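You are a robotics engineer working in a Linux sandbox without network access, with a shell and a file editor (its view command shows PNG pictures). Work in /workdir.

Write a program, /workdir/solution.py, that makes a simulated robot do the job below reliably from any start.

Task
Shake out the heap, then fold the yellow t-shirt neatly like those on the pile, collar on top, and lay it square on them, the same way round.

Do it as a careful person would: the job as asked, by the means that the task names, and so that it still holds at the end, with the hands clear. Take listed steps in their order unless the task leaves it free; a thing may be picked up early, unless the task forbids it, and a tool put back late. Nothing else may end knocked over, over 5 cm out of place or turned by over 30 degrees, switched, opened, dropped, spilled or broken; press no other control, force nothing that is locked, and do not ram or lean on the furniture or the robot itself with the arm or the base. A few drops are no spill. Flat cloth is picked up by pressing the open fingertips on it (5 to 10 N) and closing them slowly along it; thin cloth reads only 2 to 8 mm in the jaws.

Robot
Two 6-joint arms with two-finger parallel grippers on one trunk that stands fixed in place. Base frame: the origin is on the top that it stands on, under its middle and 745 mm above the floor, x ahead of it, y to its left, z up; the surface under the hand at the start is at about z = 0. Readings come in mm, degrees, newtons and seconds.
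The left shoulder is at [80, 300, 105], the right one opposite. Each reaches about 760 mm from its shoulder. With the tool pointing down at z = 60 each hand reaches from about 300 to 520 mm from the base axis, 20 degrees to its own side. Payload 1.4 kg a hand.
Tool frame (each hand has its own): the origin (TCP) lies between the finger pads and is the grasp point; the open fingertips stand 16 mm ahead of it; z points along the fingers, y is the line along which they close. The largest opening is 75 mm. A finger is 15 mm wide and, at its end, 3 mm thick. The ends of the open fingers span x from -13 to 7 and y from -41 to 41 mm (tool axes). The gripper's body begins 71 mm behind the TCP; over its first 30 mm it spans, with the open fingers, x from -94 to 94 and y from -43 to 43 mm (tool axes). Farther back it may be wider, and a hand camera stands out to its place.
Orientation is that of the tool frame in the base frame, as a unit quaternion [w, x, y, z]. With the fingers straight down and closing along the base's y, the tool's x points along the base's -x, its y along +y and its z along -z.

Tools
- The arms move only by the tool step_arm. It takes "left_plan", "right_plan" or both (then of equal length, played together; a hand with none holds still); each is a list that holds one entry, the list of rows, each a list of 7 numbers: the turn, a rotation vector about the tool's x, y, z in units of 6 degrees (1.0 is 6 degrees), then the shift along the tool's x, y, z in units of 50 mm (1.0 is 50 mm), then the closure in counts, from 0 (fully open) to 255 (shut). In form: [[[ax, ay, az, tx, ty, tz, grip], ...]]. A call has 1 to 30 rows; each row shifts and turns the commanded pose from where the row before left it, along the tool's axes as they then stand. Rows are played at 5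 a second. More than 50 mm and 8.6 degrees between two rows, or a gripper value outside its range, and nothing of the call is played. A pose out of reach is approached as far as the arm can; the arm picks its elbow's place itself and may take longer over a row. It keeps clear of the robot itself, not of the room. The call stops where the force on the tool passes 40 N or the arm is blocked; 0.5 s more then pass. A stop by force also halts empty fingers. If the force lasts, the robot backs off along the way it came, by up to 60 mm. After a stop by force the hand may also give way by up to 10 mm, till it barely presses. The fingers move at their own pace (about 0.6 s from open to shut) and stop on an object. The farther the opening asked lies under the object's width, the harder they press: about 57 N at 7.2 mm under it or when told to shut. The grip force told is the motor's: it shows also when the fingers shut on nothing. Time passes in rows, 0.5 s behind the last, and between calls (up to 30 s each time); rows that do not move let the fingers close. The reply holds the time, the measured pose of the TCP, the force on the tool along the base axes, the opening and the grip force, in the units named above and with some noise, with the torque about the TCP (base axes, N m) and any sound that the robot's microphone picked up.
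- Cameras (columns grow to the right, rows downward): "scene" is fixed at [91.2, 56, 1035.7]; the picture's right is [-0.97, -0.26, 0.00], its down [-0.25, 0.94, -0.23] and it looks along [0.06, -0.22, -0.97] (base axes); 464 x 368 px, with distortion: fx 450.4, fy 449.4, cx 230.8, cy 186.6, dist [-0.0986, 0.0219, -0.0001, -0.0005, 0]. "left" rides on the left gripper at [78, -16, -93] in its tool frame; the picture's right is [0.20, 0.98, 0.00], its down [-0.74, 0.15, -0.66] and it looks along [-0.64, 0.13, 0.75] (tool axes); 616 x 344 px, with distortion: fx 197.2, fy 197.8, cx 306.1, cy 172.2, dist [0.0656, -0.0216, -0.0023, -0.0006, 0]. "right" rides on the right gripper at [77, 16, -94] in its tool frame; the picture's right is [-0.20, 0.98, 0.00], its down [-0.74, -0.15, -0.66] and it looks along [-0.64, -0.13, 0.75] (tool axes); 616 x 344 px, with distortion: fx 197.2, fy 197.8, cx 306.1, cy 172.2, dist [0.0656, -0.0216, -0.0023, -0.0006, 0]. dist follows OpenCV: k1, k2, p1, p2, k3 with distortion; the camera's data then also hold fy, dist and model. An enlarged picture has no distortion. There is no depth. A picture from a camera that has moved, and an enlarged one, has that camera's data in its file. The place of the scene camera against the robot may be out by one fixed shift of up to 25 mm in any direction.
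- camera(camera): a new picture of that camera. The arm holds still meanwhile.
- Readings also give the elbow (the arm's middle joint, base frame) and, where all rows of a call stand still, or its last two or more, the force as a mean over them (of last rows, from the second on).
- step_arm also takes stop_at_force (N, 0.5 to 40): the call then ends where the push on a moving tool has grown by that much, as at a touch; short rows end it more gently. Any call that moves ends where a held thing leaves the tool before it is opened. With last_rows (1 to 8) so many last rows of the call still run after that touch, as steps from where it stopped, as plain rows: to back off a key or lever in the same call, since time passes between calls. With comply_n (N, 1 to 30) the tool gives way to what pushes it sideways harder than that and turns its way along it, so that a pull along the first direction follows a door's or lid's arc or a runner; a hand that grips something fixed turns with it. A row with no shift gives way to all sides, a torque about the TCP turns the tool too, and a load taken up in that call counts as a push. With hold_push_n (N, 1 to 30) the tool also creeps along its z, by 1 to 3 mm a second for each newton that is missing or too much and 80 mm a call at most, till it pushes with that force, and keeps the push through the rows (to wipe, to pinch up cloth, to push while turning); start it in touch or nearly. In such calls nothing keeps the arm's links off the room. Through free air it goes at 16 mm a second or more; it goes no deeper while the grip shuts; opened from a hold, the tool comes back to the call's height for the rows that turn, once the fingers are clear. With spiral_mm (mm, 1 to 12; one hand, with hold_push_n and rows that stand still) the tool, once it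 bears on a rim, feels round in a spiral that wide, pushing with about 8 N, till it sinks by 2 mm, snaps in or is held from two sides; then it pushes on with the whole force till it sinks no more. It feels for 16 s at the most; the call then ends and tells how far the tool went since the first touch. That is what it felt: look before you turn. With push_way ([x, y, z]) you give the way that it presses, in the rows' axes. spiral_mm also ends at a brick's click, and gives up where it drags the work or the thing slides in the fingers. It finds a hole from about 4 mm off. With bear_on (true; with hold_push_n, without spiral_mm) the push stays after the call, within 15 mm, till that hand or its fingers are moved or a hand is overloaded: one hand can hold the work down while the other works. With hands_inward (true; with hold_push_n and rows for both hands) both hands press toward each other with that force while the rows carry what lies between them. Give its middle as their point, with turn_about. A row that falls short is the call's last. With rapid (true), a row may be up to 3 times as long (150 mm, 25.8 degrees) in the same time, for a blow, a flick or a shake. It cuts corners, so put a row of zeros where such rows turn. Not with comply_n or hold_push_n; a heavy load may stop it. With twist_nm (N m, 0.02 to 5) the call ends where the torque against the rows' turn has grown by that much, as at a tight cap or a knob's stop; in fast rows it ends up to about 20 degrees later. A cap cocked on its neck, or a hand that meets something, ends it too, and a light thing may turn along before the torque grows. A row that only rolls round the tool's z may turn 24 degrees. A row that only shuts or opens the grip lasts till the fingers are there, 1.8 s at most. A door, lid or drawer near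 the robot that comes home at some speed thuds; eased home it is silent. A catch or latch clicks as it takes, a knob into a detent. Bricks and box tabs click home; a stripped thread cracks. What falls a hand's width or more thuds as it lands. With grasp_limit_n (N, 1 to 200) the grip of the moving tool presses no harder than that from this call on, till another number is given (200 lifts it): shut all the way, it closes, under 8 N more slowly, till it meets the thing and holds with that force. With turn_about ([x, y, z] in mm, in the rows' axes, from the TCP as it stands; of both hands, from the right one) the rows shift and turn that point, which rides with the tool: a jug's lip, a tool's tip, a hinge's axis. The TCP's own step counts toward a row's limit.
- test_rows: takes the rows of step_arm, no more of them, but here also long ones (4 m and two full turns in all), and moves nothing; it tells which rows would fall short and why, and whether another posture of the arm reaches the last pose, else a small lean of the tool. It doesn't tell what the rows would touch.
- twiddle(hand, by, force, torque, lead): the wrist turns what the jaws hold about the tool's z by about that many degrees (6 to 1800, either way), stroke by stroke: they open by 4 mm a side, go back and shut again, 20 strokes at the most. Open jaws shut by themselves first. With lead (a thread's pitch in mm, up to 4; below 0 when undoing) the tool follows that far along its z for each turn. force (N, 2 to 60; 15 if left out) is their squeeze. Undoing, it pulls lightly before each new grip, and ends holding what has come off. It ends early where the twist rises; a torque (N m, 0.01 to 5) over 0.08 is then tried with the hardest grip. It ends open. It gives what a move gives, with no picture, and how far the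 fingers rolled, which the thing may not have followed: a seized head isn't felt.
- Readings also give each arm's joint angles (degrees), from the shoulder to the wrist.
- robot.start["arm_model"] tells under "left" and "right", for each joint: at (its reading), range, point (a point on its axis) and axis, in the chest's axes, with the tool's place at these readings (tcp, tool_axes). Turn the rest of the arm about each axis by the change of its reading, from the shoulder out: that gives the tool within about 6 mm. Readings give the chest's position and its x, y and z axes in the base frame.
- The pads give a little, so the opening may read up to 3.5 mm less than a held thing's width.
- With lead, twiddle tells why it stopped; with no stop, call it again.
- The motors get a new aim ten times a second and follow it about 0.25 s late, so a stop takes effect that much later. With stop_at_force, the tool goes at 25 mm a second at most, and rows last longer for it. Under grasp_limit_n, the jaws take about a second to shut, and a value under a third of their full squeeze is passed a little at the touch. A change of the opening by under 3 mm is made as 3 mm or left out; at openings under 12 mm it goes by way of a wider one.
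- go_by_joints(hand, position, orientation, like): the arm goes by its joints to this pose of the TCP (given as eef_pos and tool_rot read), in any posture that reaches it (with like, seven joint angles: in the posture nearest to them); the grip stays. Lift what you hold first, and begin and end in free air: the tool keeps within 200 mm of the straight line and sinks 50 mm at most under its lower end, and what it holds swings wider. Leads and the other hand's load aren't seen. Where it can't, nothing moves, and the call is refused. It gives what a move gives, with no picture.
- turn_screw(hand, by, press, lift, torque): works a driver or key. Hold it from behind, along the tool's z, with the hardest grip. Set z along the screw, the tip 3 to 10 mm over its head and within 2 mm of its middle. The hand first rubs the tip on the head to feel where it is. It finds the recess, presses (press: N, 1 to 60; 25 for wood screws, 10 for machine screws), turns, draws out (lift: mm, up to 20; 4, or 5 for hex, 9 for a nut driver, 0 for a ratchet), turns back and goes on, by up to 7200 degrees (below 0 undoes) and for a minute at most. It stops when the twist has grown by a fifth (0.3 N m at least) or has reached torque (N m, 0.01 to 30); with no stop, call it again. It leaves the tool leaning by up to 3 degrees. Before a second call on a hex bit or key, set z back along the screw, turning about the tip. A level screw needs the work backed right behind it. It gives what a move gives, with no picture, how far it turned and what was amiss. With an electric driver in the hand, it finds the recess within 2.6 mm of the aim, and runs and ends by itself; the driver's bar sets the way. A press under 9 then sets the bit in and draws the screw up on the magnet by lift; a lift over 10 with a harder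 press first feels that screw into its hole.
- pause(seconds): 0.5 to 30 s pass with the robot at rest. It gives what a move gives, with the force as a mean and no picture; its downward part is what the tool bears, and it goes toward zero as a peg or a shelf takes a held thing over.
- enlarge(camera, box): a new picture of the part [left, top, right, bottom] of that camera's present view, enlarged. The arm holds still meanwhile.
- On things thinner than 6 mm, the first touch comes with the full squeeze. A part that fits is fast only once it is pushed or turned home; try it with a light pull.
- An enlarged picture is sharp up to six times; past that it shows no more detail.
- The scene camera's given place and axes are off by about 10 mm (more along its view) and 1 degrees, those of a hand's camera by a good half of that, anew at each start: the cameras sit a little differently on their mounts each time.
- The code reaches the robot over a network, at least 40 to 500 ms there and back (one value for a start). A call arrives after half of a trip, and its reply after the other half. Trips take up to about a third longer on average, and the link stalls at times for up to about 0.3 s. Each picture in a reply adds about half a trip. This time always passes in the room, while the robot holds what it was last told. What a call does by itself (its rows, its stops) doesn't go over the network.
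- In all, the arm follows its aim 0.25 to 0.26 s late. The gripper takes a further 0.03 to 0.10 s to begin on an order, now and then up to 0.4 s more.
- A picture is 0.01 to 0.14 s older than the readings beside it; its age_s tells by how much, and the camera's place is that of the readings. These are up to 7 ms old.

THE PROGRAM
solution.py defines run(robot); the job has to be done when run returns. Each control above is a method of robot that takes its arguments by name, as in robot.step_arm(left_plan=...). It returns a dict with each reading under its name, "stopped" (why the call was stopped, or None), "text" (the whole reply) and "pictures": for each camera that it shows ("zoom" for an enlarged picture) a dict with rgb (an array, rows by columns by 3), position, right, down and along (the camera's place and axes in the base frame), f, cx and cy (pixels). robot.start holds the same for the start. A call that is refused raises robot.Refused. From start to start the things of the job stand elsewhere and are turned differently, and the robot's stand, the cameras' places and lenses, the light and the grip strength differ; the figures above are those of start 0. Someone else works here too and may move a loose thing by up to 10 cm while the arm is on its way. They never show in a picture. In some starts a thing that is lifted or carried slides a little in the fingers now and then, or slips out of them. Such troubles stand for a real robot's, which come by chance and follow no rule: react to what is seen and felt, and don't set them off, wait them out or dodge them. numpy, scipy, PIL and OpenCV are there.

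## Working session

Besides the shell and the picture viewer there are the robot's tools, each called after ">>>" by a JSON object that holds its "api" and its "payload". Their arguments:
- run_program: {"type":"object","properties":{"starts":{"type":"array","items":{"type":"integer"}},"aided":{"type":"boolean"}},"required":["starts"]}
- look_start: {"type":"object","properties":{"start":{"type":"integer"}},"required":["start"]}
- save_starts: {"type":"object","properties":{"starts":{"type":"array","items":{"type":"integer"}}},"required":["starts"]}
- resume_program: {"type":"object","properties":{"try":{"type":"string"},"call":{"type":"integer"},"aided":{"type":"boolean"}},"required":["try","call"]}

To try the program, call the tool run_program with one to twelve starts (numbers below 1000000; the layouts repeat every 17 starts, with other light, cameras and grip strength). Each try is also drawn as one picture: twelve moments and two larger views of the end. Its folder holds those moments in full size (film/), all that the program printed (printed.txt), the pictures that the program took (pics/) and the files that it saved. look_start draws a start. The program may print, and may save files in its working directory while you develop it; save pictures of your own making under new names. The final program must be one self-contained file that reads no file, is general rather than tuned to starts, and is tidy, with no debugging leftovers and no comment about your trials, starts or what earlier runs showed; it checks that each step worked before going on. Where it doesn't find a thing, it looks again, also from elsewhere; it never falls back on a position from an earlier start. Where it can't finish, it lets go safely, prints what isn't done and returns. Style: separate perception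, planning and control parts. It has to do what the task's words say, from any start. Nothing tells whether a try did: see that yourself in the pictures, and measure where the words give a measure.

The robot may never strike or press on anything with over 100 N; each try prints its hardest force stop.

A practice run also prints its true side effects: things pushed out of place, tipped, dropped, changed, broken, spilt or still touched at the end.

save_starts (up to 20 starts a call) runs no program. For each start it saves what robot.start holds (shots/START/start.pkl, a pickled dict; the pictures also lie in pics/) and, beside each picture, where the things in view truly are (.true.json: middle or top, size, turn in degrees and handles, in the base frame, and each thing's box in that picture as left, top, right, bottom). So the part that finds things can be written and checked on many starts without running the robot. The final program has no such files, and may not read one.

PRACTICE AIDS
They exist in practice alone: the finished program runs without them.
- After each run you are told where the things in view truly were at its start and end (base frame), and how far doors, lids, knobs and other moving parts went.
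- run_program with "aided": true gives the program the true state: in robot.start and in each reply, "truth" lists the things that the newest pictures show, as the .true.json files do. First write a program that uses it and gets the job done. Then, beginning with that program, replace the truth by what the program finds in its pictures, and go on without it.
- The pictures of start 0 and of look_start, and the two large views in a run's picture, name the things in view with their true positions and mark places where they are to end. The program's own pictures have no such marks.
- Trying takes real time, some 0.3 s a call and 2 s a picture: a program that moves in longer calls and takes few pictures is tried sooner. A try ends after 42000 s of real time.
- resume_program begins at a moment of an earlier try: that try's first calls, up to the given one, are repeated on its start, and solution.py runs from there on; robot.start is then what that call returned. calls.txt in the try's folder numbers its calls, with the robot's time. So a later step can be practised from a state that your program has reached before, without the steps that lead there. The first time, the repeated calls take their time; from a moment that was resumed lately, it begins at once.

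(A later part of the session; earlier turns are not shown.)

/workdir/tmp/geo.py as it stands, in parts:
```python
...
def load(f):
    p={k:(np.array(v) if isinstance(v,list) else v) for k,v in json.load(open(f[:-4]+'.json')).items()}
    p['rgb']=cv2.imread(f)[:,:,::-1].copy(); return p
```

```bash
cd /workdir; cat src/f_station.py src/e_arms.py src/b_sight.py
```

```text
from d_calib import *
from e_arms import *
from i_plans import *
# =============================================================================
# Control: looking and calibrating
# =============================================================================

GLANCES = ((380, 320, 90, 40), (360, 310, 105, 45), (380, 280, 45, 20))
SPOTS = ((385, 250, None), (370, 250, -90), (460, 240, 0), (470, 180, None), (430, 110, 80), (480, -40, -40),
         (320, -130, 30), (270, 30, -20), (380, 20, -90))


class Station:
    """The robot's senses and its basic moves."""

    def __init__(self, robot):
        self.robot = robot
        self.arms = Arms(robot)
        self.cell = self.arms.cell
        self.calibration = Calibration(View(robot.start["pictures"]["scene"]))

    def travel(self, targets, height=130.0, opening=None):
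        """Brings empty hands to new poses over the top of what lies on the table."""
        for more in (0.0, 60.0):
            legs = self.cell.route(self.arms.now, targets, height + more)
            if legs is None:
                break
            with contextlib.suppress(Bumped):
                for paths in legs:
                    self.arms.play(paths, opening)
                return
        raise NoWay(f"no clear path for the {' and '.join(targets)} hand")

    def rise(self, hands, height=60.0):
        """Moves the hands straight up, or down if the height is below 0, as far as there is room."""
        for share in (1.0, 0.6, 0.3):
            with contextlib.suppress(NoWay):
                return self.arms.move({hand: [self.arms.now[hand] + share * height * UP] for hand in hands}, pace=20.0)

    def park(self, hands=tuple(SIDE)):
        away = {hand: park_pose(hand) for hand in hands if abs(self.arms.now[hand] - park_pose(hand)).max() > 25}
        if away:
            self.travel(away)

    def stand_clear(self, hand):
        """Takes both hands away from the pile while it stands before this one."""
        self.travel({hand: pose([300, 480 * SIDE[hand]], 170, 40 * SIDE[hand], 20), OTHER[hand]: park_pose(OTHER[hand])}, 170)

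    def withdraw(self):
        self.travel({hand: park_pose(hand) + 100 * (side == self.cell.open_side) * UP for hand, side in SIDE.items()}, 170,
                    dict.fromkeys(SIDE, OPEN))

    def other_arm(self, hand):
        return self.cell.obstacle(OTHER[hand], self.arms.now[OTHER[hand]])

    def picture(self, camera):
        return self.robot.camera(camera=camera)["pictures"][camera]

    def scene(self):
        return self.calibration.scene_view(self.picture("scene"))

    def zoom(self, scene, middle, scale):
        half = scene.size / scale / 2
        middle = np.clip(middle, half, scene.size - half)
        box = [int(round(v)) for v in (*(middle - half), *(middle + half))]
        return self.calibration.scene_view(self.robot.enlarge(camera="scene", box=box)["pictures"]["zoom"])

    def hand_view(self, hand):
        return self.calibration.hand_view(self.picture(hand), hand, self.arms.read(hand), self.arms.gap(hand))

    def view_from_above(self, hand, point, radius=PILE_RADIUS):
        for target in viewing_poses(self.cell, hand, point, radius, self.other_arm(hand)):
            with contextlib.suppress(NoWay):
                self.travel({hand: target}, 190, {hand: 0.0})
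                return self.hand_view(hand)
        raise NoWay("the hand's camera cannot get over what it should see")

    def scene_map(self, colour, z, scale=3.2):
        """The level z, from the scene picture and enlarged tiles of the shirt of that colour."""
        scene = self.scene()
        pixels = scene.pixels(at_height(Cloth([TableMap([scene], z)], colour).outline, z))
        low, high = np.maximum(pixels.min(0) - 6, 0), np.minimum(pixels.max(0) + 6, scene.size)
        counts = np.ceil((high - low) / (scene.size / scale - 3)).astype(int)
        tiles = [self.zoom(scene, low + (high - low) * (np.array(tile) + 0.5) / counts, scale) for tile in np.ndindex(*counts)]
        return TableMap([scene, *tiles], z)

    def look(self, z=4.0):
        """The yellow shirt on the table; a hand's camera shows what the scene camera's view cuts off."""
        self.park()
        maps = [self.scene_map(yellow, z)]
        cloth = Cloth(maps)
        for _ in range(2):
            cut = cloth.outline[largest_patch(~lookup(cloth.seen, cloth.outline))]
            if len(cut) < 25:
                break
            point = cut.mean(0) + 30 * unit(cut.mean(0) - cloth.centre)
            hand = "left" if point[1] + 100 * self.cell.open_side > 0 else "right"
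            with contextlib.suppress(NoWay):
                maps.append(TableMap([self.view_from_above(hand, point, 70.0)], z))
                cloth = Cloth(maps)
                self.park()
        return cloth

    def look_at_pile(self, hand, place, colour, z):
        """The top shirt of the pile near a place; that hand's camera shows what the scene camera cannot."""
        maps, rim = [], place + PILE_RADIUS * direction(np.arange(0, 360, 30)).T
        if abs(place[1]) < 380:
            with contextlib.suppress(Setback):
                self.stand_clear(hand)
                maps.append(self.scene_map(colour, z))
        if not maps or not lookup(maps[0].seen, rim).all():
            maps.append(TableMap([self.view_from_above(hand, place)], z))
        return Cloth(maps, colour)

    def spot_pile(self):
        """Glances to both sides with the hand cameras; gives the hand on the pile's side and about where the pile is."""
        for x, y, spin, way in GLANCES:
            self.travel({hand: np.array([x, y * side, 150, spin * side, *(60 * direction(way * side))])
                         for hand, side in SIDE.items()})
            found = {hand: patch_in(View(self.picture(hand)), pink, PILE_TOP + 20) for hand in SIDE}
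            self.robot.note('spotted', found)  # DEV
            hand = max(found, key=lambda hand: found[hand][0])
            if found[hand][0] > 3000:
                way = found[hand][1] - foot(hand)
                return hand, foot(hand) + np.clip(np.linalg.norm(way), 300, 400) * unit(way)
        raise Setback("the pile is nowhere to be seen")

    def touch_table(self, hand):
        """Lowers the shut fingers until they meet the table."""
        above = self.arms.now[hand] - (tips_of(self.arms.now[hand])[2] - 34) * UP
        if self.arms.now[hand][2] > above[2] + 10:
            self.arms.move({hand: [above]}, pace=20.0, firm=[0])
        self.arms.play({hand: above - np.linspace(0, tips_of(above)[2] + 16, 12)[:, None] * UP}, stop_at_force=6)
        tcp, axes = self.arms.read(hand)
        if self.arms.reading["stopped"] and tcp[2] + FINGERTIP * axes[2, 2] < 30:
            self.calibration.add_touch(hand, (tcp, axes))

    def sight_fingertips(self, hand, scene):
        tool, tip = self.arms.read(hand), tips_of(self.arms.now[hand])
        if scene.shows(tip, 4):
            zoom = self.zoom(scene, scene.pixels(tip), 4.5)
            pixel = find_fingertips(zoom, *tool)
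            if pixel is not None:
                self.calibration.add_sighting(hand, tool, zoom.rays(pixel)[0])

    def calibrate(self, pile):
        """Shows the fingertips to the scene camera and touches the table with them, clear of shirt and pile."""
        self.park()
        scene = self.scene()
        cloth = Cloth([TableMap([scene])])
        for hand, side in SIDE.items():
            for x, y, way in SPOTS:
                spot = np.array([x, y * side])
                bare = lookup(cloth.inside, spot) < -85
                tip = np.array([*spot, (36.0 if way is None else 70.0) if bare else 150.0])
                if way is None:
                    target = on_tips(pose(spot, tip[2], bearing(spot - foot(hand)), 6.0)) if bare else None
                else:
                    target = showing_pose(self.cell, hand, tip, way * side, scene.position, self.other_arm(hand))
                if target is None:
                    continue
                balls = self.cell.obstacle(hand, target)[0]
                over = np.maximum(lookup(cloth.inside, balls) + 30, PILE_RADIUS - np.linalg.norm(balls[:, :2] - pile, axis=1))
                if bare and ((balls[:, 2] - BALL_RADII < 100) & (over + BALL_RADII > 0))[:-1].any():
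                    bare, target = False, target + (150.0 - tip[2]) * UP
                with contextlib.suppress(Setback):
                    self.travel({hand: target}, opening={hand: 0.0})
                    if way is not None:
                        self.sight_fingertips(hand, scene)
                    if bare:
                        self.touch_table(hand)
            self.park([hand])
        self.calibration.fit()
        self.arms.set_offsets(self.calibration.offsets)

    def survey(self, cloth, frame, count):
        """Betters the calibration by looking at the shirt's flat edge with the hands' cameras."""
        points, outward = flat_edge(cloth, frame)
        if len(points) < 25:
            return
        shots = {hand: [] for hand in SIDE}
        for hand in SIDE:
            for target in survey_poses(self.cell, hand, self.arms.now, points, outward, count):
                with contextlib.suppress(NoWay):
                    self.travel({hand: target}, 90, {hand: OPEN})
                    shots[hand].append((self.arms.read(hand), self.picture(hand)))
            self.park([hand])
        self.calibration.add_survey(shots, points, outward)
        self.arms.set_offsets(self.calibration.offsets)
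        self.robot.keep('state', self.cell.offsets, self.calibration.values)  # DEV
        self.robot.note('survey', [len(e) for e in self.calibration.evidence.values()], self.calibration.values * Calibration.SPREAD)  # DEV
from c_reach import *
# =============================================================================
# Control: the arms
# =============================================================================


class Arms:
    """Keeps the commanded poses of both hands and plays planned paths."""

    def __init__(self, robot):
        self.robot = robot
        self.cell = Cell()
        self.reading = robot.start
        self.aim = {hand: self.read(hand) for hand in SIDE}
        self.now = {hand: self.true_pose(hand, self.aim[hand], 0.0) for hand in SIDE}
        self.opening = {hand: OPEN for hand in SIDE}
        self.way_back = {}

    def read(self, hand):
        """The TCP and the tool's axes as the motors tell them."""
        return (np.array(self.reading[hand + "_eef_pos"]),
                Rotation.from_quat(self.reading[hand + "_tool_rot"], scalar_first=True).as_matrix())

    def true_pose(self, hand, tool, near_spin):
        return pose_from_axes(*offset_tool(hand, *tool, self.cell.offsets[hand]), near_spin)

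    def measured(self, hand):
        return self.true_pose(hand, self.read(hand), self.now[hand][3])

    def set_offsets(self, offsets):
        self.cell.offsets = offsets
        self.now = {hand: self.true_pose(hand, self.aim[hand], self.now[hand][3]) for hand in SIDE}

    def gap(self, hand):
        return self.reading[hand + "_finger_gap"]

    def holds(self, hand):
        return self.opening[hand] == 0 and self.gap(hand) >= EMPTY_GAP

    def force(self, hand):
        return np.array(self.reading[hand + "_contact_force"])

    def move(self, keys, pace=70.0, firm=(), opening=None, turn_pace=20.0, **options):
        """Moves the hands through their key poses, `pace` mm a row."""
        paths = self.cell.rows(self.now, keys, firm, pace, turn_pace)
        if paths is None:
            raise NoWay(f"no clear path for the {' and '.join(keys)} hand")
        self.play(paths, opening, **options)

    def play(self, paths, opening=None, **options):
        """Plays paths that begin at the present poses; `opening` gives a hand one opening, or one a row."""
        count = len(next(iter(paths.values()))) - 1
        gaps = {hand: np.broadcast_to((opening or {}).get(hand, self.opening[hand]), count) for hand in paths}
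        done, restarts, holding = 0, 0, list(filter(self.holds, paths))
        while done < count:
            part = {hand: np.vstack([self.now[hand], path[done + 1:done + 25]]) for hand, path in paths.items()}
            played, trouble = self.send(part, {hand: gaps[hand][done:done + 24] for hand in paths}, options)
            done += played
            self.way_back = {hand: np.vstack([self.now[hand], path[max(done - 1, 0)::-1]]) for hand, path in paths.items()}
            if any(self.opening[hand] == 0 and not self.holds(hand) for hand in holding):
                raise Slipped("the shirt slipped from the fingers")
            if trouble and "left the tool" in trouble and restarts < 5:
                restarts += 1
            elif trouble and "stop_at_force" in options:
                return
            elif trouble and "out of reach" in trouble and restarts < 5:
                restarts, done = restarts + 1, done + 1
            elif trouble:
                raise (Bumped if "force" in trouble else Setback)(trouble)

    def send(self, paths, gaps, options):
        """One call of step_arm: gives the number of rows that were played in full, and what cut it short."""
        cuts = np.ceil(spacing(paths, 140.0, 18.0) * 0.8 + 1e-6)
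        for path in paths.values():
            turns = Rotation.from_matrix(tool_axes(path))
            cuts = np.maximum.reduce([cuts, np.ceil(np.degrees((turns[:-1].inv() * turns[1:]).magnitude()) / 23.5),
                                      np.ceil(np.linalg.norm(np.diff(path[:, :3], axis=0), axis=1) / 140.0)])
        cuts = cuts[np.cumsum(cuts) <= 30]
        ticks = np.interp(np.arange(cuts.sum() + 1), np.r_[0, np.cumsum(cuts)], np.arange(len(cuts) + 1))
        rows, aims = {}, {}
        for hand, path in paths.items():
            path = resample(path, ticks)
            points, axes = offset_tool(hand, path[:, :3], tool_axes(path), -self.cell.offsets[hand])
            points[0], axes[0] = self.aim[hand]
            aims[hand], turns = (points[-1], axes[-1]), Rotation.from_matrix(axes)
            rows[hand] = np.c_[(turns[:-1].inv() * turns[1:]).as_rotvec(degrees=True) / 6.0,
                               turns[:-1].inv().apply(np.diff(points, axis=0)) / 50.0,
                               np.round(255 * (1 - np.clip(gaps[hand][ticks[:-1].astype(int)] / OPEN, 0, 1)))]
        every = np.vstack(list(rows.values()))
        if np.linalg.norm(every[:, :3], axis=1).max() > 1.42 or np.linalg.norm(every[:, 3:6], axis=1).max() > 0.99:
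            options = dict(options, rapid=True)
        self.reading = self.robot.step_arm(**{hand + "_plan": [part.tolist()] for hand, part in rows.items()}, **options)
        short = [line for line in self.reading["text"].splitlines() if "out of reach" in line]
        trouble = self.reading["stopped"] or (short[0] if short else None)
        played = len(cuts)
        if trouble:
            row = re.search(r"row (\d+)", trouble)
            played = int(ticks[min(int(row.group(1)), len(ticks) - 1) - 1]) if row else played - 1
        for hand, path in paths.items():
            self.aim[hand] = self.read(hand) if trouble else aims[hand]
            self.now[hand] = self.measured(hand) if trouble else path[played].copy()
            self.opening[hand] = float(gaps[hand][min(played, len(cuts) - 1)])
        return played, trouble

    def grip(self, opening, **options):
        self.play({hand: np.tile(self.now[hand], (2, 1)) for hand in opening}, opening, **options)

    def settle(self, hand):
        """Sets the robot's aim to the pose kept here, from which it has crept while pushing."""
        tcp, axes = self.aim[hand]
        try:
            self.reading = self.robot.go_by_joints(
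                hand=hand, position=tcp.tolist(), orientation=Rotation.from_matrix(axes).as_quat(scalar_first=True).tolist(),
                like=self.reading[hand + "_joint angles"])
        except self.robot.Refused as refusal:
            self.robot.note('refused', refusal)  # DEV
            self.aim[hand] = (self.read(hand)[0], axes)
            self.now[hand] = self.true_pose(hand, self.aim[hand], self.now[hand][3])
from a_head import *
# =============================================================================
# Perception: cameras and the map of the table
# =============================================================================


class View:
    """A picture with its camera, whose place is corrected by a turn and a shift."""

    def __init__(self, picture, turn=np.eye(3), shift=np.zeros(3)):
        self.rgb = np.ascontiguousarray(picture["rgb"])
        self.position = turn @ picture["position"] + shift
        self.axes = np.array([picture["right"], picture["down"], picture["along"]]) @ turn.T
        self.focal = np.array([picture["f"], picture.get("fy", picture["f"])])
        self.centre = np.array([picture["cx"], picture["cy"]])
        self.dist = np.array(picture.get("dist", np.zeros(5)), float)
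        self.size = np.array(self.rgb.shape[1::-1])
        self.fingertips = None

    def pixels(self, points):
        """Where points show in the picture; those that the camera cannot see lie far outside it."""
        x, y, z = np.moveaxis((np.asarray(points) - self.position) @ self.axes.T, -1, 0)
        x, y = x / np.maximum(z, 1.0), y / np.maximum(z, 1.0)
        k1, k2, p1, p2, k3 = self.dist
        r2 = x * x + y * y
        scale = 1 + r2 * (k1 + r2 * (k2 + r2 * k3))
        bent = np.stack([x * scale + 2 * p1 * x * y + p2 * (r2 + 2 * x * x),
                         y * scale + 2 * p2 * x * y + p1 * (r2 + 2 * y * y)], -1)
        return np.where(((r2 < 3.2) & (z > 1))[..., None], bent * self.focal + self.centre, -1000.0)

    def clear(self, pixels, margin=0.0):
        """Which pixels lie within the picture, and not on the fingers of the hand that took it."""
        within = ((pixels >= margin) & (pixels <= self.size - 1 - margin)).all(-1)
        if self.fingertips is None:
            return within
        aside, below = np.moveaxis(pixels[..., None, :] - self.fingertips, -1, 0)
        return within & ~((below > -8).any(-1) & (aside * [-1, 1] < 10 + 1.1 * np.maximum(below, 0)).all(-1))

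    def shows(self, points, margin=0.0):
        return self.clear(self.pixels(points), margin)

    def rays(self, pixels):
        flat = (np.asarray(pixels, float).reshape(-1, 1, 2) - self.centre) / self.focal
        flat = cv2.undistortPoints(flat, np.eye(3), self.dist).reshape(-1, 2)
        return flat @ self.axes[:2] + self.axes[2]

    def sample(self, points):
        return cv2.remap(self.rgb, self.pixels(points).astype(np.float32), None, cv2.INTER_LINEAR, borderMode=cv2.BORDER_REPLICATE)


def hue_mask(rgb, hues, saturation, value=45):
    h, s, v = np.moveaxis(cv2.cvtColor(rgb.astype(np.float32), cv2.COLOR_RGB2HSV), -1, 0)
    return ((h - hues[0]) % 360 < (hues[1] - hues[0]) % 360) & (s > saturation) & (v > value)


def yellow(rgb):
    """The yellow cloth; the hue that parts it from wood follows the picture's colour cast."""
    plain = rgb[hue_mask(rgb, (38, 72), 0.47) & (rgb.max(-1) < 252)]
    hue = np.median(cv2.cvtColor(plain[None].astype(np.float32), cv2.COLOR_RGB2HSV)[0, :, 0]) if len(plain) else 47.0
    return hue_mask(rgb, (hue - 7, 80), 0.27)


def pink(rgb):
    red, green, blue = np.moveaxis(rgb / np.maximum(rgb.max(-1, keepdims=True), 1).astype(np.float32), -1, 0)
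    return (red + blue - 2 * green > np.interp(rgb.max(-1), [60, 110, 250], [0.6, 0.2, 0.08])) & (blue > green - 0.02)


MAP_ORIGIN, MAP_SHAPE = np.array([-140.0, -900.0]), (840, 1800)


def at_height(points, z):
    return np.insert(np.asarray(points, float), 2, z, axis=-1)


def lookup(image, points):
    """The values of a map of the table at these points."""
    cells = np.clip(np.round(np.asarray(points)[..., :2] - MAP_ORIGIN), 0, np.subtract(MAP_SHAPE, 1)).astype(int)
    return image[cells[..., 0], cells[..., 1]]


def disk(radius):
    return cv2.getStructuringElement(cv2.MORPH_ELLIPSE, (2 * radius + 1, 2 * radius + 1))


def largest_patch(mask):
    labels, count = ndimage.label(mask)
    return labels == np.bincount(labels.ravel())[1:].argmax() + 1 if count else np.zeros(mask.shape, bool)


def depth_within(mask):
    return cv2.distanceTransform(mask.astype(np.uint8), cv2.DIST_L2, 5)


def without_specks(mask):
    return cv2.morphologyEx(mask.astype(np.uint8), cv2.MORPH_OPEN, disk(2)) > 0


class TableMap:
    """The level z from above, one cell a mm, put together from one camera's views; later views cover earlier ones."""

    def __init__(self, views, z=4.0):
        points = at_height(np.moveaxis(np.indices(MAP_SHAPE), 0, -1) + MAP_ORIGIN, z)
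        self.rgb, self.seen = np.zeros(MAP_SHAPE + (3,), np.uint8), np.zeros(MAP_SHAPE, bool)
        for view in views:
            rows, columns = np.nonzero(view.shows(points[::12, ::12], -12))
            if len(rows):
                part = np.s_[12 * rows.min():12 * rows.max() + 12, 12 * columns.min():12 * columns.max() + 12]
                shown = view.shows(points[part], 1)
                self.rgb[part][shown], self.seen[part][shown] = view.sample(points[part])[shown], True

    def masks(self, colour):
        """What is seen, what is cloth of that colour, and what is blue like the flower printed on it."""
        smooth = cv2.GaussianBlur(self.rgb, (0, 0), 1.0)
        fabric = without_specks(colour(smooth))
        petals = without_specks(hue_mask(smooth, (205, 265), 0.33, 60)) & (depth_within(~fabric) < 45)
        return np.array([self.seen, fabric | petals, without_specks(hue_mask(smooth, (200, 262), 0.2, 60))])


class Patch:
    """The largest patch of a mask on the map: its outline, and how far inside it each cell lies."""

    def __init__(self, mask, seen, name):
        mask = largest_patch(cv2.morphologyEx((mask & seen).astype(np.uint8), cv2.MORPH_CLOSE, disk(2)))
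        if mask.sum() < 1500:
            raise Setback(f"the {name} is not in view")
        contour = max(cv2.findContours(mask.astype(np.uint8), cv2.RETR_EXTERNAL, cv2.CHAIN_APPROX_NONE)[0], key=len)
        self.mask = cv2.fillPoly(np.zeros(MAP_SHAPE, np.uint8), [contour], 1) > 0
        self.seen = depth_within(seen) > 4
        self.outline = contour[:, 0, ::-1] + MAP_ORIGIN
        self.area = float(self.mask.sum())
        self.centre = np.argwhere(self.mask).mean(0) + MAP_ORIGIN
        self.inside = depth_within(self.mask) - depth_within(~self.mask)

    def tips(self, radius):
        """Corners of the outline as (point, outward direction, share of their surroundings that is covered)."""
        around = np.argwhere(disk(radius))[::3] - radius
        covered = lookup(self.mask, self.outline[:, None] + around)
        share = ndimage.gaussian_filter1d(covered.mean(1), 2, mode="wrap")
        hidden = ndimage.maximum_filter1d(~lookup(self.seen, self.outline), radius, mode="wrap")
        sharpest = np.flatnonzero((share == ndimage.minimum_filter1d(share, 45, mode="wrap")) & (share < 0.44) & ~hidden)
        return [(self.outline[k], -unit(around[covered[k]].mean(0)), share[k]) for k in sorted(sharpest, key=share.item)]

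    def edge(self, point, outward, breadth=6.0, reach=60.0):
        """Where the outline lies farthest out near a point; the point itself if that is out of view."""
        along, across = turned(self.outline - point, -bearing(outward)).T
        near = np.flatnonzero((abs(along) < reach) & (abs(across) < breadth))
        if not len(near):
            return point
        found = self.outline[near[along[near] > along[near].max() - 3]].mean(0)
        return found if lookup(self.seen, found) else point


class Cloth(Patch):
    """A shirt of the given colour, and the middle of its print if that shows; later maps fill the gaps of earlier ones."""

    def __init__(self, maps, colour=yellow):
        masks = maps[0].masks(colour)
        self.rgb = maps[0].rgb.copy()  # DEV
        for more in maps[1:]:
            gaps = (depth_within(masks[0]) < 4) & more.seen
            self.rgb[gaps] = more.rgb[gaps]  # DEV
            masks = np.where(gaps, more.masks(colour), masks)
        seen, fabric, blue = masks
        super().__init__(fabric, seen, colour.__name__ + " shirt")
        petals = np.argwhere(largest_patch(blue & self.mask))
        self.flower = petals.mean(0) + MAP_ORIGIN if len(petals) > 1500 else None

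    def has_left(self, table):
        """Whether a newer map shows the yellow shirt reaching well beyond this outline."""
        fabric, brightness = table.masks(yellow)[1], table.rgb.max(-1)
        fabric &= brightness > 0.5 * np.median(brightness[fabric | (self.inside > 15)])
        shirt = ndimage.binary_propagation(self.inside > 15, mask=fabric)
        return (shirt & (self.inside < -12) & self.seen).sum() > 1500
```

```bash
cd /workdir/tmp; grep -E '^#' ../runs/028_start106/log.txt | grep -vE 'mid |take|opened|pinched' | cut -c1-220; python maps.py 028_start106 heap,cuff,hem,side,tuck,half,pile,sidehang,rehang 5 0.45 50 700 -450 450
```

```text
# spotted {'left': (14410.0, array([142.1, 501.7])), 'right': (0.0, None)}
# pile at [173.1 577.9] 23059.0 [ 88.1 559.7]
# span 213.00640813834292
# located cuff [467.5  44.3] 172.3 0.34 69134.0
# survey [16, 21] [ -0.2   0.8  -0.8  -3.1  -1.6   2.4  -1.6   0.    0.7  -1.5   0.5   4.4  -0.3  -0.8  -1.    3.3  -1.4   5.   -0.3  -0.7   0.3   3.8  -3.3  -9.7   0.4   0.3  -1.6  15.7 -10.5 -34.5   3.1]
# located cuff [311.    6.9] 71.7 0.79 67927.0
# span 287.2753324765836
# located hem [141.4  15.8] 1.6 0.5 114480.0
# survey [23, 29] [ -0.3   0.9  -0.4  -3.5  -0.9   1.8  -1.7   1.1  -0.4  -0.8   0.6   5.2  -0.1  -0.3  -0.3   5.   -2.8   1.3   0.1  -0.9  -0.2   4.2  -2.8  -9.4  -0.3   1.6  -1.7  35.6   2.4 -24.    5.4]
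# located hem [141.6  17.7] 0.7 0.85 115618.0
# span 296.3967673943843
# located hem [127.6  -6.7] 13.9 0.55 103480.0
# span 292.70960257436445
# located hem [155.4   8.3] 6.9 0.58 101623.0
# span 295.8832803785489
# located hem [136.    6.3] 9.5 0.55 99314.0
# span 291.249120492452
# located hem [135.7   1.6] 11.4 0.44 98169.0
# Setback the shirt does not come to lie flat
# span 275.8574186203612
# located cuff [498.7  18.6] -177.3 0.53 99085.0
# span 284.75557319188266
# located hem [144.5   2. ] 0.8 0.85 143349.0
# located side [137.    8.1] 0.3 0.92 109710.0
# located side [132.    7.6] 0.8 0.97 71198.0
# located half [124.3  22. ] -1.6 0.98 35780.0
# pile [ 92.  574.3] -4.5 0.94 34802.0 [293.3   0.5] [('t-s', 424.0, 17.0, 48.0), ('pin', 76.0, 579.0, -92.0), ('gre', 86.0, 580.0, -95.0), ('oar', 81.0, 583.0, -93.0)]
# Traceback (most recent call last):
```

View /workdir/tmp/a.png

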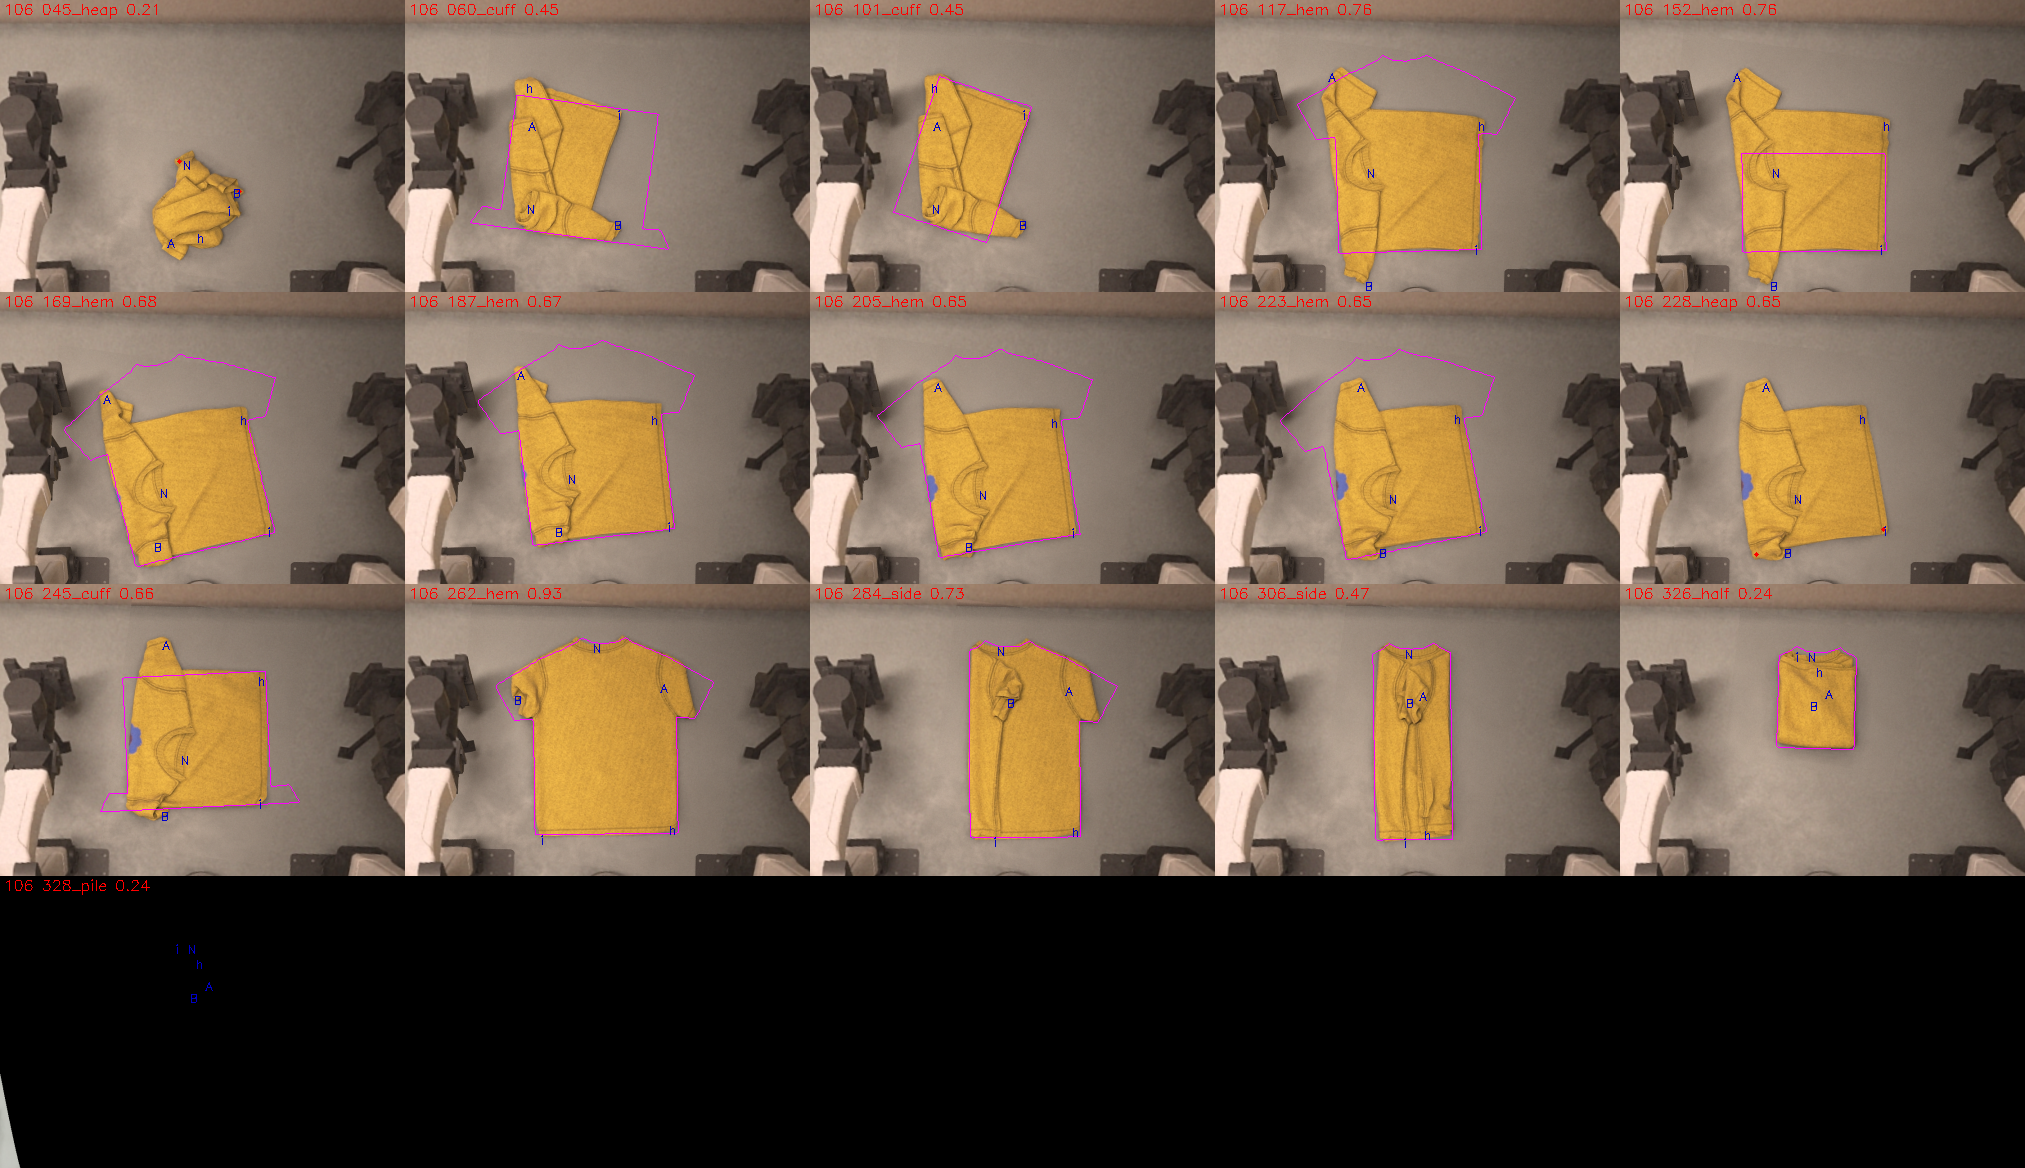

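```bash
cd /workdir/tmp; for s in 115 117; do grep -E '^# (pile|goal|margins|back)' ../runs/028_start$s/log.txt | cut -c1-330; done; n=$(grep -n '^# margins' ../runs/028_start115/log.txt | cut -d: -f1); tail -n +$n ../runs/028_start115/log.txt | cut -c1-200; ls ../runs/028_start115 ../runs/028_start115/film | head -80
```

```text
# pile at [ 405.5 -456.2] 28401.0 [ 404.  -548.9]
# pile [ 417.  -589.5] 153.2 0.86 33227.0 [287.5  -1.5] [('t-s', 463.0, -20.0, 47.0), ('pin', 403.0, -598.0, 60.0), ('gre', 395.0, -601.0, 58.0), ('oar', 396.0, -599.0, 59.0)]
# goal [ 365.1 -232.1] 176.0
# pile [ 374.5 -233.2] 171.0 0.98 35651.0 [288.1   0.8] [('t-s', 463.0, -20.0, 47.0), ('pin', 370.0, -242.0, 80.0), ('gre', 360.0, -244.0, 77.0), ('oar', 364.0, -250.0, 78.0)]
# margins [21.1 17.8 15.1 -0.4] [299.2  11.4] [('t-s', 391.0, -246.0, 99.0), ('pin', 370.0, -242.0, 79.0), ('gre', 360.0, -244.0, 77.0), ('oar', 364.0, -250.0, 78.0)]
# back [14.9 39.3] [('t-s', 440.0, -577.0, 110.0), ('pin', 415.0, -512.0, 75.0), ('gre', 404.0, -516.0, 72.0), ('oar', 408.0, -519.0, 74.0)]
# back [19.3 15.6] [('t-s', 436.0, -610.0, 116.0), ('pin', 414.0, -522.0, 75.0), ('gre', 403.0, -525.0, 72.0), ('oar', 406.0, -527.0, 73.0)]
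# pile at [ 384.4 -366.7] 32547.0 [ 391.5 -417.9]
# pile [ 406.6 -454.5] -164.2 0.97 36082.0 [289.3   0.7] [('t-s', 458.0, -9.0, 43.0), ('pin', 394.0, -455.0, 105.0), ('gre', 384.0, -467.0, 102.0), ('oar', 390.0, -460.0, 104.0)]
# goal [ 365.1 -229.1] -184.0
# pile [ 373.1 -227.1] -175.5 1.0 36575.0 [286.9   3.3] [('t-s', 458.0, -9.0, 43.0), ('gre', 356.0, -253.0, 91.0), ('oar', 363.0, -252.0, 93.0), ('pin', 374.0, -232.0, 94.0)]
# margins [22.4 20.   8.7 -1.9] [293.9   4.4] [('t-s', 394.0, -226.0, 90.0), ('gre', 356.0, -253.0, 91.0), ('oar', 363.0, -252.0, 93.0), ('pin', 374.0, -232.0, 94.0)]
# back [  8.8 -12.1] [('t-s', 420.0, -459.0, 90.0), ('pin', 403.0, -467.0, 103.0), ('gre', 389.0, -494.0, 101.0), ('oar', 395.0, -488.0, 102.0)]
# margins [21.1 17.8 15.1 -0.4] [299.2  11.4] [('t-s', 391.0, -246.0, 99.0), ('pin', 370.0, -242.0, 79.0), ('gre', 360.0, -244.0, 77.0), ('oar', 364.0, -250.0, 78.0)]
280 step_arm real=2522 t=344.1 right_plan=9 rapid=True | r [334.2, -348.3, 342.8] F=[-1, 1, 0] gap=0.0
281 camera real=2523 t=None camera=right TRUE own=[[307, -249, 56], [339, -163, 58], [348, -265, 64], [332, -214, 61]] neck=[269, -216, 51] open=0.29 top=99.0
282 step_arm real=2525 t=347.0 right_plan=10 left_plan=10 rapid=True | l [454.0, 295.7, 138.5] F=[-1, 0, 0] gap=52.0 | r [284.7, -478.2, 172.3] F=[0, 1, 1] gap=0.0
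283 step_arm real=2526 t=348.2 right_plan=3 left_plan=3 rapid=True | l [453.8, 293.1, 140.3] F=[0, 0, 2] gap=52.0 | r [284.7, -478.2, 172.3] F=[0, -1, 1] gap=0.0
284 camera real=2527 t=None camera=scene TRUE own=[[307, -249, 56], [339, -163, 58], [348, -265, 64], [332, -214, 61]] neck=[269, -216, 51] open=0.29 top=99.0
285 enlarge real=2528 t=None camera=scene box=[274, 253, 419, 368] TRUE own=[[307, -249, 56], [339, -163, 58], [348, -265, 64], [332, -214, 61]] neck=[269, -216, 51] open=0.29 top=99.0
286 enlarge real=2528 t=None camera=scene box=[319, 253, 464, 368] TRUE own=[[307, -249, 56], [339, -163, 58], [348, -265, 64], [332, -214, 61]] neck=[269, -216, 51] open=0.29 top=99.0
287 step_arm real=2530 t=351.1 right_plan=5 rapid=True | r [354.7, -193.6, 287.2] F=[-1, 0, 0] gap=0.0
288 camera real=2531 t=None camera=right TRUE own=[[307, -249, 56], [339, -163, 58], [348, -265, 64], [332, -214, 61]] neck=[269, -216, 51] open=0.29 top=99.0
289 step_arm real=2533 t=353.3 right_plan=5 rapid=True | r [361.6, -242.6, 142.8] F=[0, 0, 2] gap=75.1
290 step_arm real=2545 t=354.5 right_plan=3 | r [362.2, -243.6, 83.4] F=[0, 0, 2] gap=75.1
291 step_arm real=2737 t=359.9 right_plan=24 hold_push_n=22.0 | r [394.3, -483.5, 63.1] F=[-2, 7, 15] gap=75.1
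292 step_arm real=2772 t=361.3 right_plan=4 hold_push_n=22.0 | r [410.6, -572.8, 62.0] F=[-2, 8, 15] gap=75.1
293 step_arm real=2803 t=362.6 right_plan=3 hold_push_n=22.0 | r [405.6, -598.7, 60.5] F=[0, 8, 18] gap=75.1
294 step_arm real=2824 t=363.4 right_plan=1 hold_push_n=22.0 | r [403.4, -601.5, 60.1] F=[3, 6, 18] gap=75.1
295 step_arm real=2854 t=364.6 right_plan=3 hold_push_n=22.0 | r [410.4, -595.3, 61.2] F=[-8, 1, 27] gap=74.8
296 step_arm real=2882 t=366.0 right_plan=4 | r [411.5, -604.4, 110.2] F=[-2, 2, -1] gap=75.1
297 go_by_joints real=2883 t=366.9 hand=right position=[402.3230551951755, -601.4149573189104, 146.884434726126] orientation=[0.1597474319348579, 0.26490798096228635, 0.9506485598201033, -0.0239130785
298 step_arm real=2884 t=369.1 right_plan=7 rapid=True | r [227.9, -572.2, 295.2] F=[0, -2, 1] gap=0.0
299 camera real=2885 t=None camera=right TRUE own=[[355, -565, 58], [394, -475, 59], [396, -592, 62], [387, -544, 63]] neck=[324, -557, 51] open=0.26 top=110.0
# back [14.9 39.3] [('t-s', 440.0, -577.0, 110.0), ('pin', 415.0, -512.0, 75.0), ('gre', 404.0, -516.0, 72.0), ('oar', 408.0, -519.0, 74.0)]
300 step_arm real=2887 t=371.4 right_plan=6 rapid=True | r [410.2, -549.9, 141.9] F=[4, -1, 1] gap=74.5
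301 step_arm real=2896 t=372.6 right_plan=3 | r [410.1, -552.1, 83.2] F=[-1, 0, 2] gap=74.5
302 step_arm real=2984 t=376.0 right_plan=14 hold_push_n=22.0 | r [410.5, -583.0, 62.8] F=[-2, 8, 12] gap=75.1
303 step_arm real=3020 t=377.3 right_plan=2 hold_push_n=22.0 | r [405.9, -599.2, 60.6] F=[-1, 7, 15] gap=75.1
304 step_arm real=3043 t=378.1 right_plan=1 hold_push_n=22.0 | r [404.7, -599.8, 59.6] F=[4, 5, 17] gap=75.1
305 step_arm real=3072 t=379.3 right_plan=3 hold_push_n=22.0 | r [411.0, -594.4, 59.8] F=[-9, 2, 26] gap=74.5
306 step_arm real=3098 t=380.7 right_plan=4 | r [414.4, -607.0, 110.8] F=[-3, 2, -2] gap=74.5
307 go_by_joints real=3105 t=381.6 hand=right position=[403.72941159384686, -599.7460322179675, 146.76642052277055] orientation=[0.15406868915469343, 0.33868884542752264, 0.9274261965512977, -0.037859
308 step_arm real=3107 t=383.6 right_plan=6 rapid=True | r [228.2, -572.6, 296.3] F=[-1, -2, 2] gap=0.0
309 camera real=3107 t=None camera=right TRUE own=[[350, -601, 59], [389, -513, 58], [393, -625, 48], [380, -582, 64]] neck=[317, -594, 47] open=0.24 top=116.0
# back [19.3 15.6] [('t-s', 436.0, -610.0, 116.0), ('pin', 414.0, -522.0, 75.0), ('gre', 403.0, -525.0, 72.0), ('oar', 406.0, -527.0, 73.0)]
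310 step_arm real=3109 t=385.2 right_plan=2 rapid=True | r [313.0, -552.6, 350.7] F=[-1, 2, -3] gap=0.0
311 camera real=3109 t=None camera=right TRUE own=[[350, -601, 59], [389, -513, 58], [393, -625, 48], [380, -582, 64]] neck=[317, -594, 47] open=0.24 top=116.0
312 step_arm real=3111 t=387.8 left_plan=9 right_plan=9 rapid=True | l [453.8, 294.2, 138.3] F=[0, 0, 2] gap=75.1 | r [439.9, -320.3, 213.7] F=[0, -1, 0] gap=74.8
../runs/028_start115:
calls.txt
film
film.png
keep.pkl
log.txt
map_041_heap.png
map_058_cuff.png
map_101_cuff.png
map_118_hem.png
map_153_hem.png
map_167_p2.png
map_177_side.png
map_190_p3.png
map_201_side.png
map_217_p4.png
map_225_half.png
map_229_pile.png
map_242_pile.png
map_269_p5.png
map_279_top.png
maps.pkl
pics
printed.txt
probe_2_held_left.jpg
probe_2_held_right.jpg
probe_2_opened_left.jpg
probe_2_opened_right.jpg
probe_2_pinched_left.jpg
probe_2_pinched_right.jpg
probe_3_held_left.jpg
probe_3_held_right.jpg
probe_3_opened_left.jpg
probe_3_opened_right.jpg
probe_3_pinched_left.jpg
probe_3_pinched_right.jpg
probe_4_held_left.jpg
probe_4_held_right.jpg
probe_4_opened_left.jpg
probe_4_opened_right.jpg
probe_4_pinched_left.jpg
probe_4_pinched_right.jpg
probe_5_held_left.jpg
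probe_5_held_right.jpg
probe_5_opened_left.jpg
probe_5_opened_right.jpg
probe_5_pinched_left.jpg
probe_5_pinched_right.jpg
probe_6_above.jpg
probe_6_home.jpg
recs.pkl
solution.py

../runs/028_start115/film:
00_0s.png
01_31s.png
02_56s.png
03_90s.png
04_124s.png
05_148s.png
06_199s.png
07_226s.png
08_269s.png
09_332s.png
10_348s.png
11_388s.png
```

```bash
cd /workdir/tmp; cat h8.py; cat tc.py; python - <<'E'
import json,glob
for f in sorted(glob.glob('../shots/*/pics/*.true.json'))[:60]:
    t=json.load(open(f))
    t=t if isinstance(t,list) else t.get('things',t)
    for x in t:
        if 'board' in x['name']:
            print(f,x); raise SystemExit
E
```

```text
import sys,glob,re; from lm import *
for run in sys.argv[1].split(','):
  for d in sorted(glob.glob(f'/workdir/runs/{run}_start*'),key=lambda r:int(r.split('start')[-1])):
    L=open(d+'/log.txt').read().split('\n'); o=''
    for l in L:
        if re.match(r'# (pile \[|back|margins)',l):
            T={t[0]:np.array(t[1:]) for t in eval(l[l.index("[('"):])} if "[('" in l else {}
            if 'oar' in T and 'pin' in T and 'gre' in T: o+=f"\n     {l[2:6]} board {T['oar']} gre {T['gre']-T['oar']} pin {T['pin']-T['gre']}"
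        if 'hold_push_n' in l and l[0].isdigit(): o+=' F'+re.search(r'F=(\[.*?\])',l)[1].replace(' ','')
    if o: print(d[-12:],o)
# tc.py RUNS : true corners of the yellow shirt in the pink shirt's frame (a towards collar, b to the left; pink spans +-114.5, +-94.5)
import sys,glob; from lm import *
for run in sys.argv[1].split(','):
  for d in sorted(glob.glob(f'/workdir/runs/{run}_start*'),key=lambda r:int(r.split('start')[-1])):
    last=None; out=[]
    for r in stream(d+'/recs.pkl'):
        T={t['name'][7:10]:t for t in r[3].get('truth') or []}
        if 't-s' in T and 'pin' in T and np.linalg.norm(np.subtract(T['t-s']['centre'],T['pin']['centre'])[:2])<70:
            y,p=T['t-s'],T['pin']; F=Frame(np.array(p['centre'][:2]),p['yaw']+90); C=np.c_[F.local(np.array(y['corners'])[:,:2]),np.array(y['corners'])[:,2]]
            C=C[np.argsort(np.arctan2(C[:,1],C[:,0]))]
            s=f"c {F.local(y['centre'][:2]).round()} neck {F.local(y['neck'][:2]).round()} top {y['top_z']:.0f} corners "+' '.join(str(c.round().astype(int)) for c in C)+f" W {C[3,1]-C[0,1]:.0f}/{C[2,1]-C[1,1]:.0f} at {p['centre'][:2]}"
            out.append(s)
    for s in ([out[0],out[-1]] if out and out[0].split(' at')[1]!=out[-1].split(' at')[1] else out[-1:]): print(run,d.split('start')[-1].rjust(2),' '.join(s.split()))
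../shots/0/pics/000_left.true.json {'name': 'shirt board', 'centre': [341.0, -633.0, 4.0], 'size': [220.0, 270.0, 8.0], 'yaw': 103.0, 'tilt': 0, 'foot_top_z': [0.0, 8.0]}
```

```bash
cd /workdir/tmp; python g3.py 028 103,105,108,109,111,112,114,115,116,117,118 home; cat g3.py
```

```text
import cv2,numpy as np,sys,glob
ims=[]
for s in sys.argv[2].split(','):
    f=f'/workdir/runs/{sys.argv[1]}_start{s}/probe_6_{(sys.argv+["above"])[3]}.jpg'; im=cv2.imread(f)
    if im is None: continue
    h=cv2.cvtColor(im,cv2.COLOR_BGR2HSV); m=(h[...,0]>17)&(h[...,0]<38)&(h[...,1]>130); y,x=np.nonzero(m); cy,cx=int(np.median(y)),int(np.median(x))
    im=np.pad(im,((150,150),(150,150),(0,0)))[cy+150-95:cy+150+95,cx+150-105:cx+150+105]; im=cv2.resize(im,None,fx=2,fy=2,interpolation=cv2.INTER_CUBIC); cv2.putText(im,s,(3,16),0,.6,(0,0,255),2); ims.append(im)
while len(ims)%4: ims.append(ims[0]*0)
cv2.imwrite('a.png',np.vstack([np.hstack(ims[i:i+4]) for i in range(0,len(ims),4)]))
```

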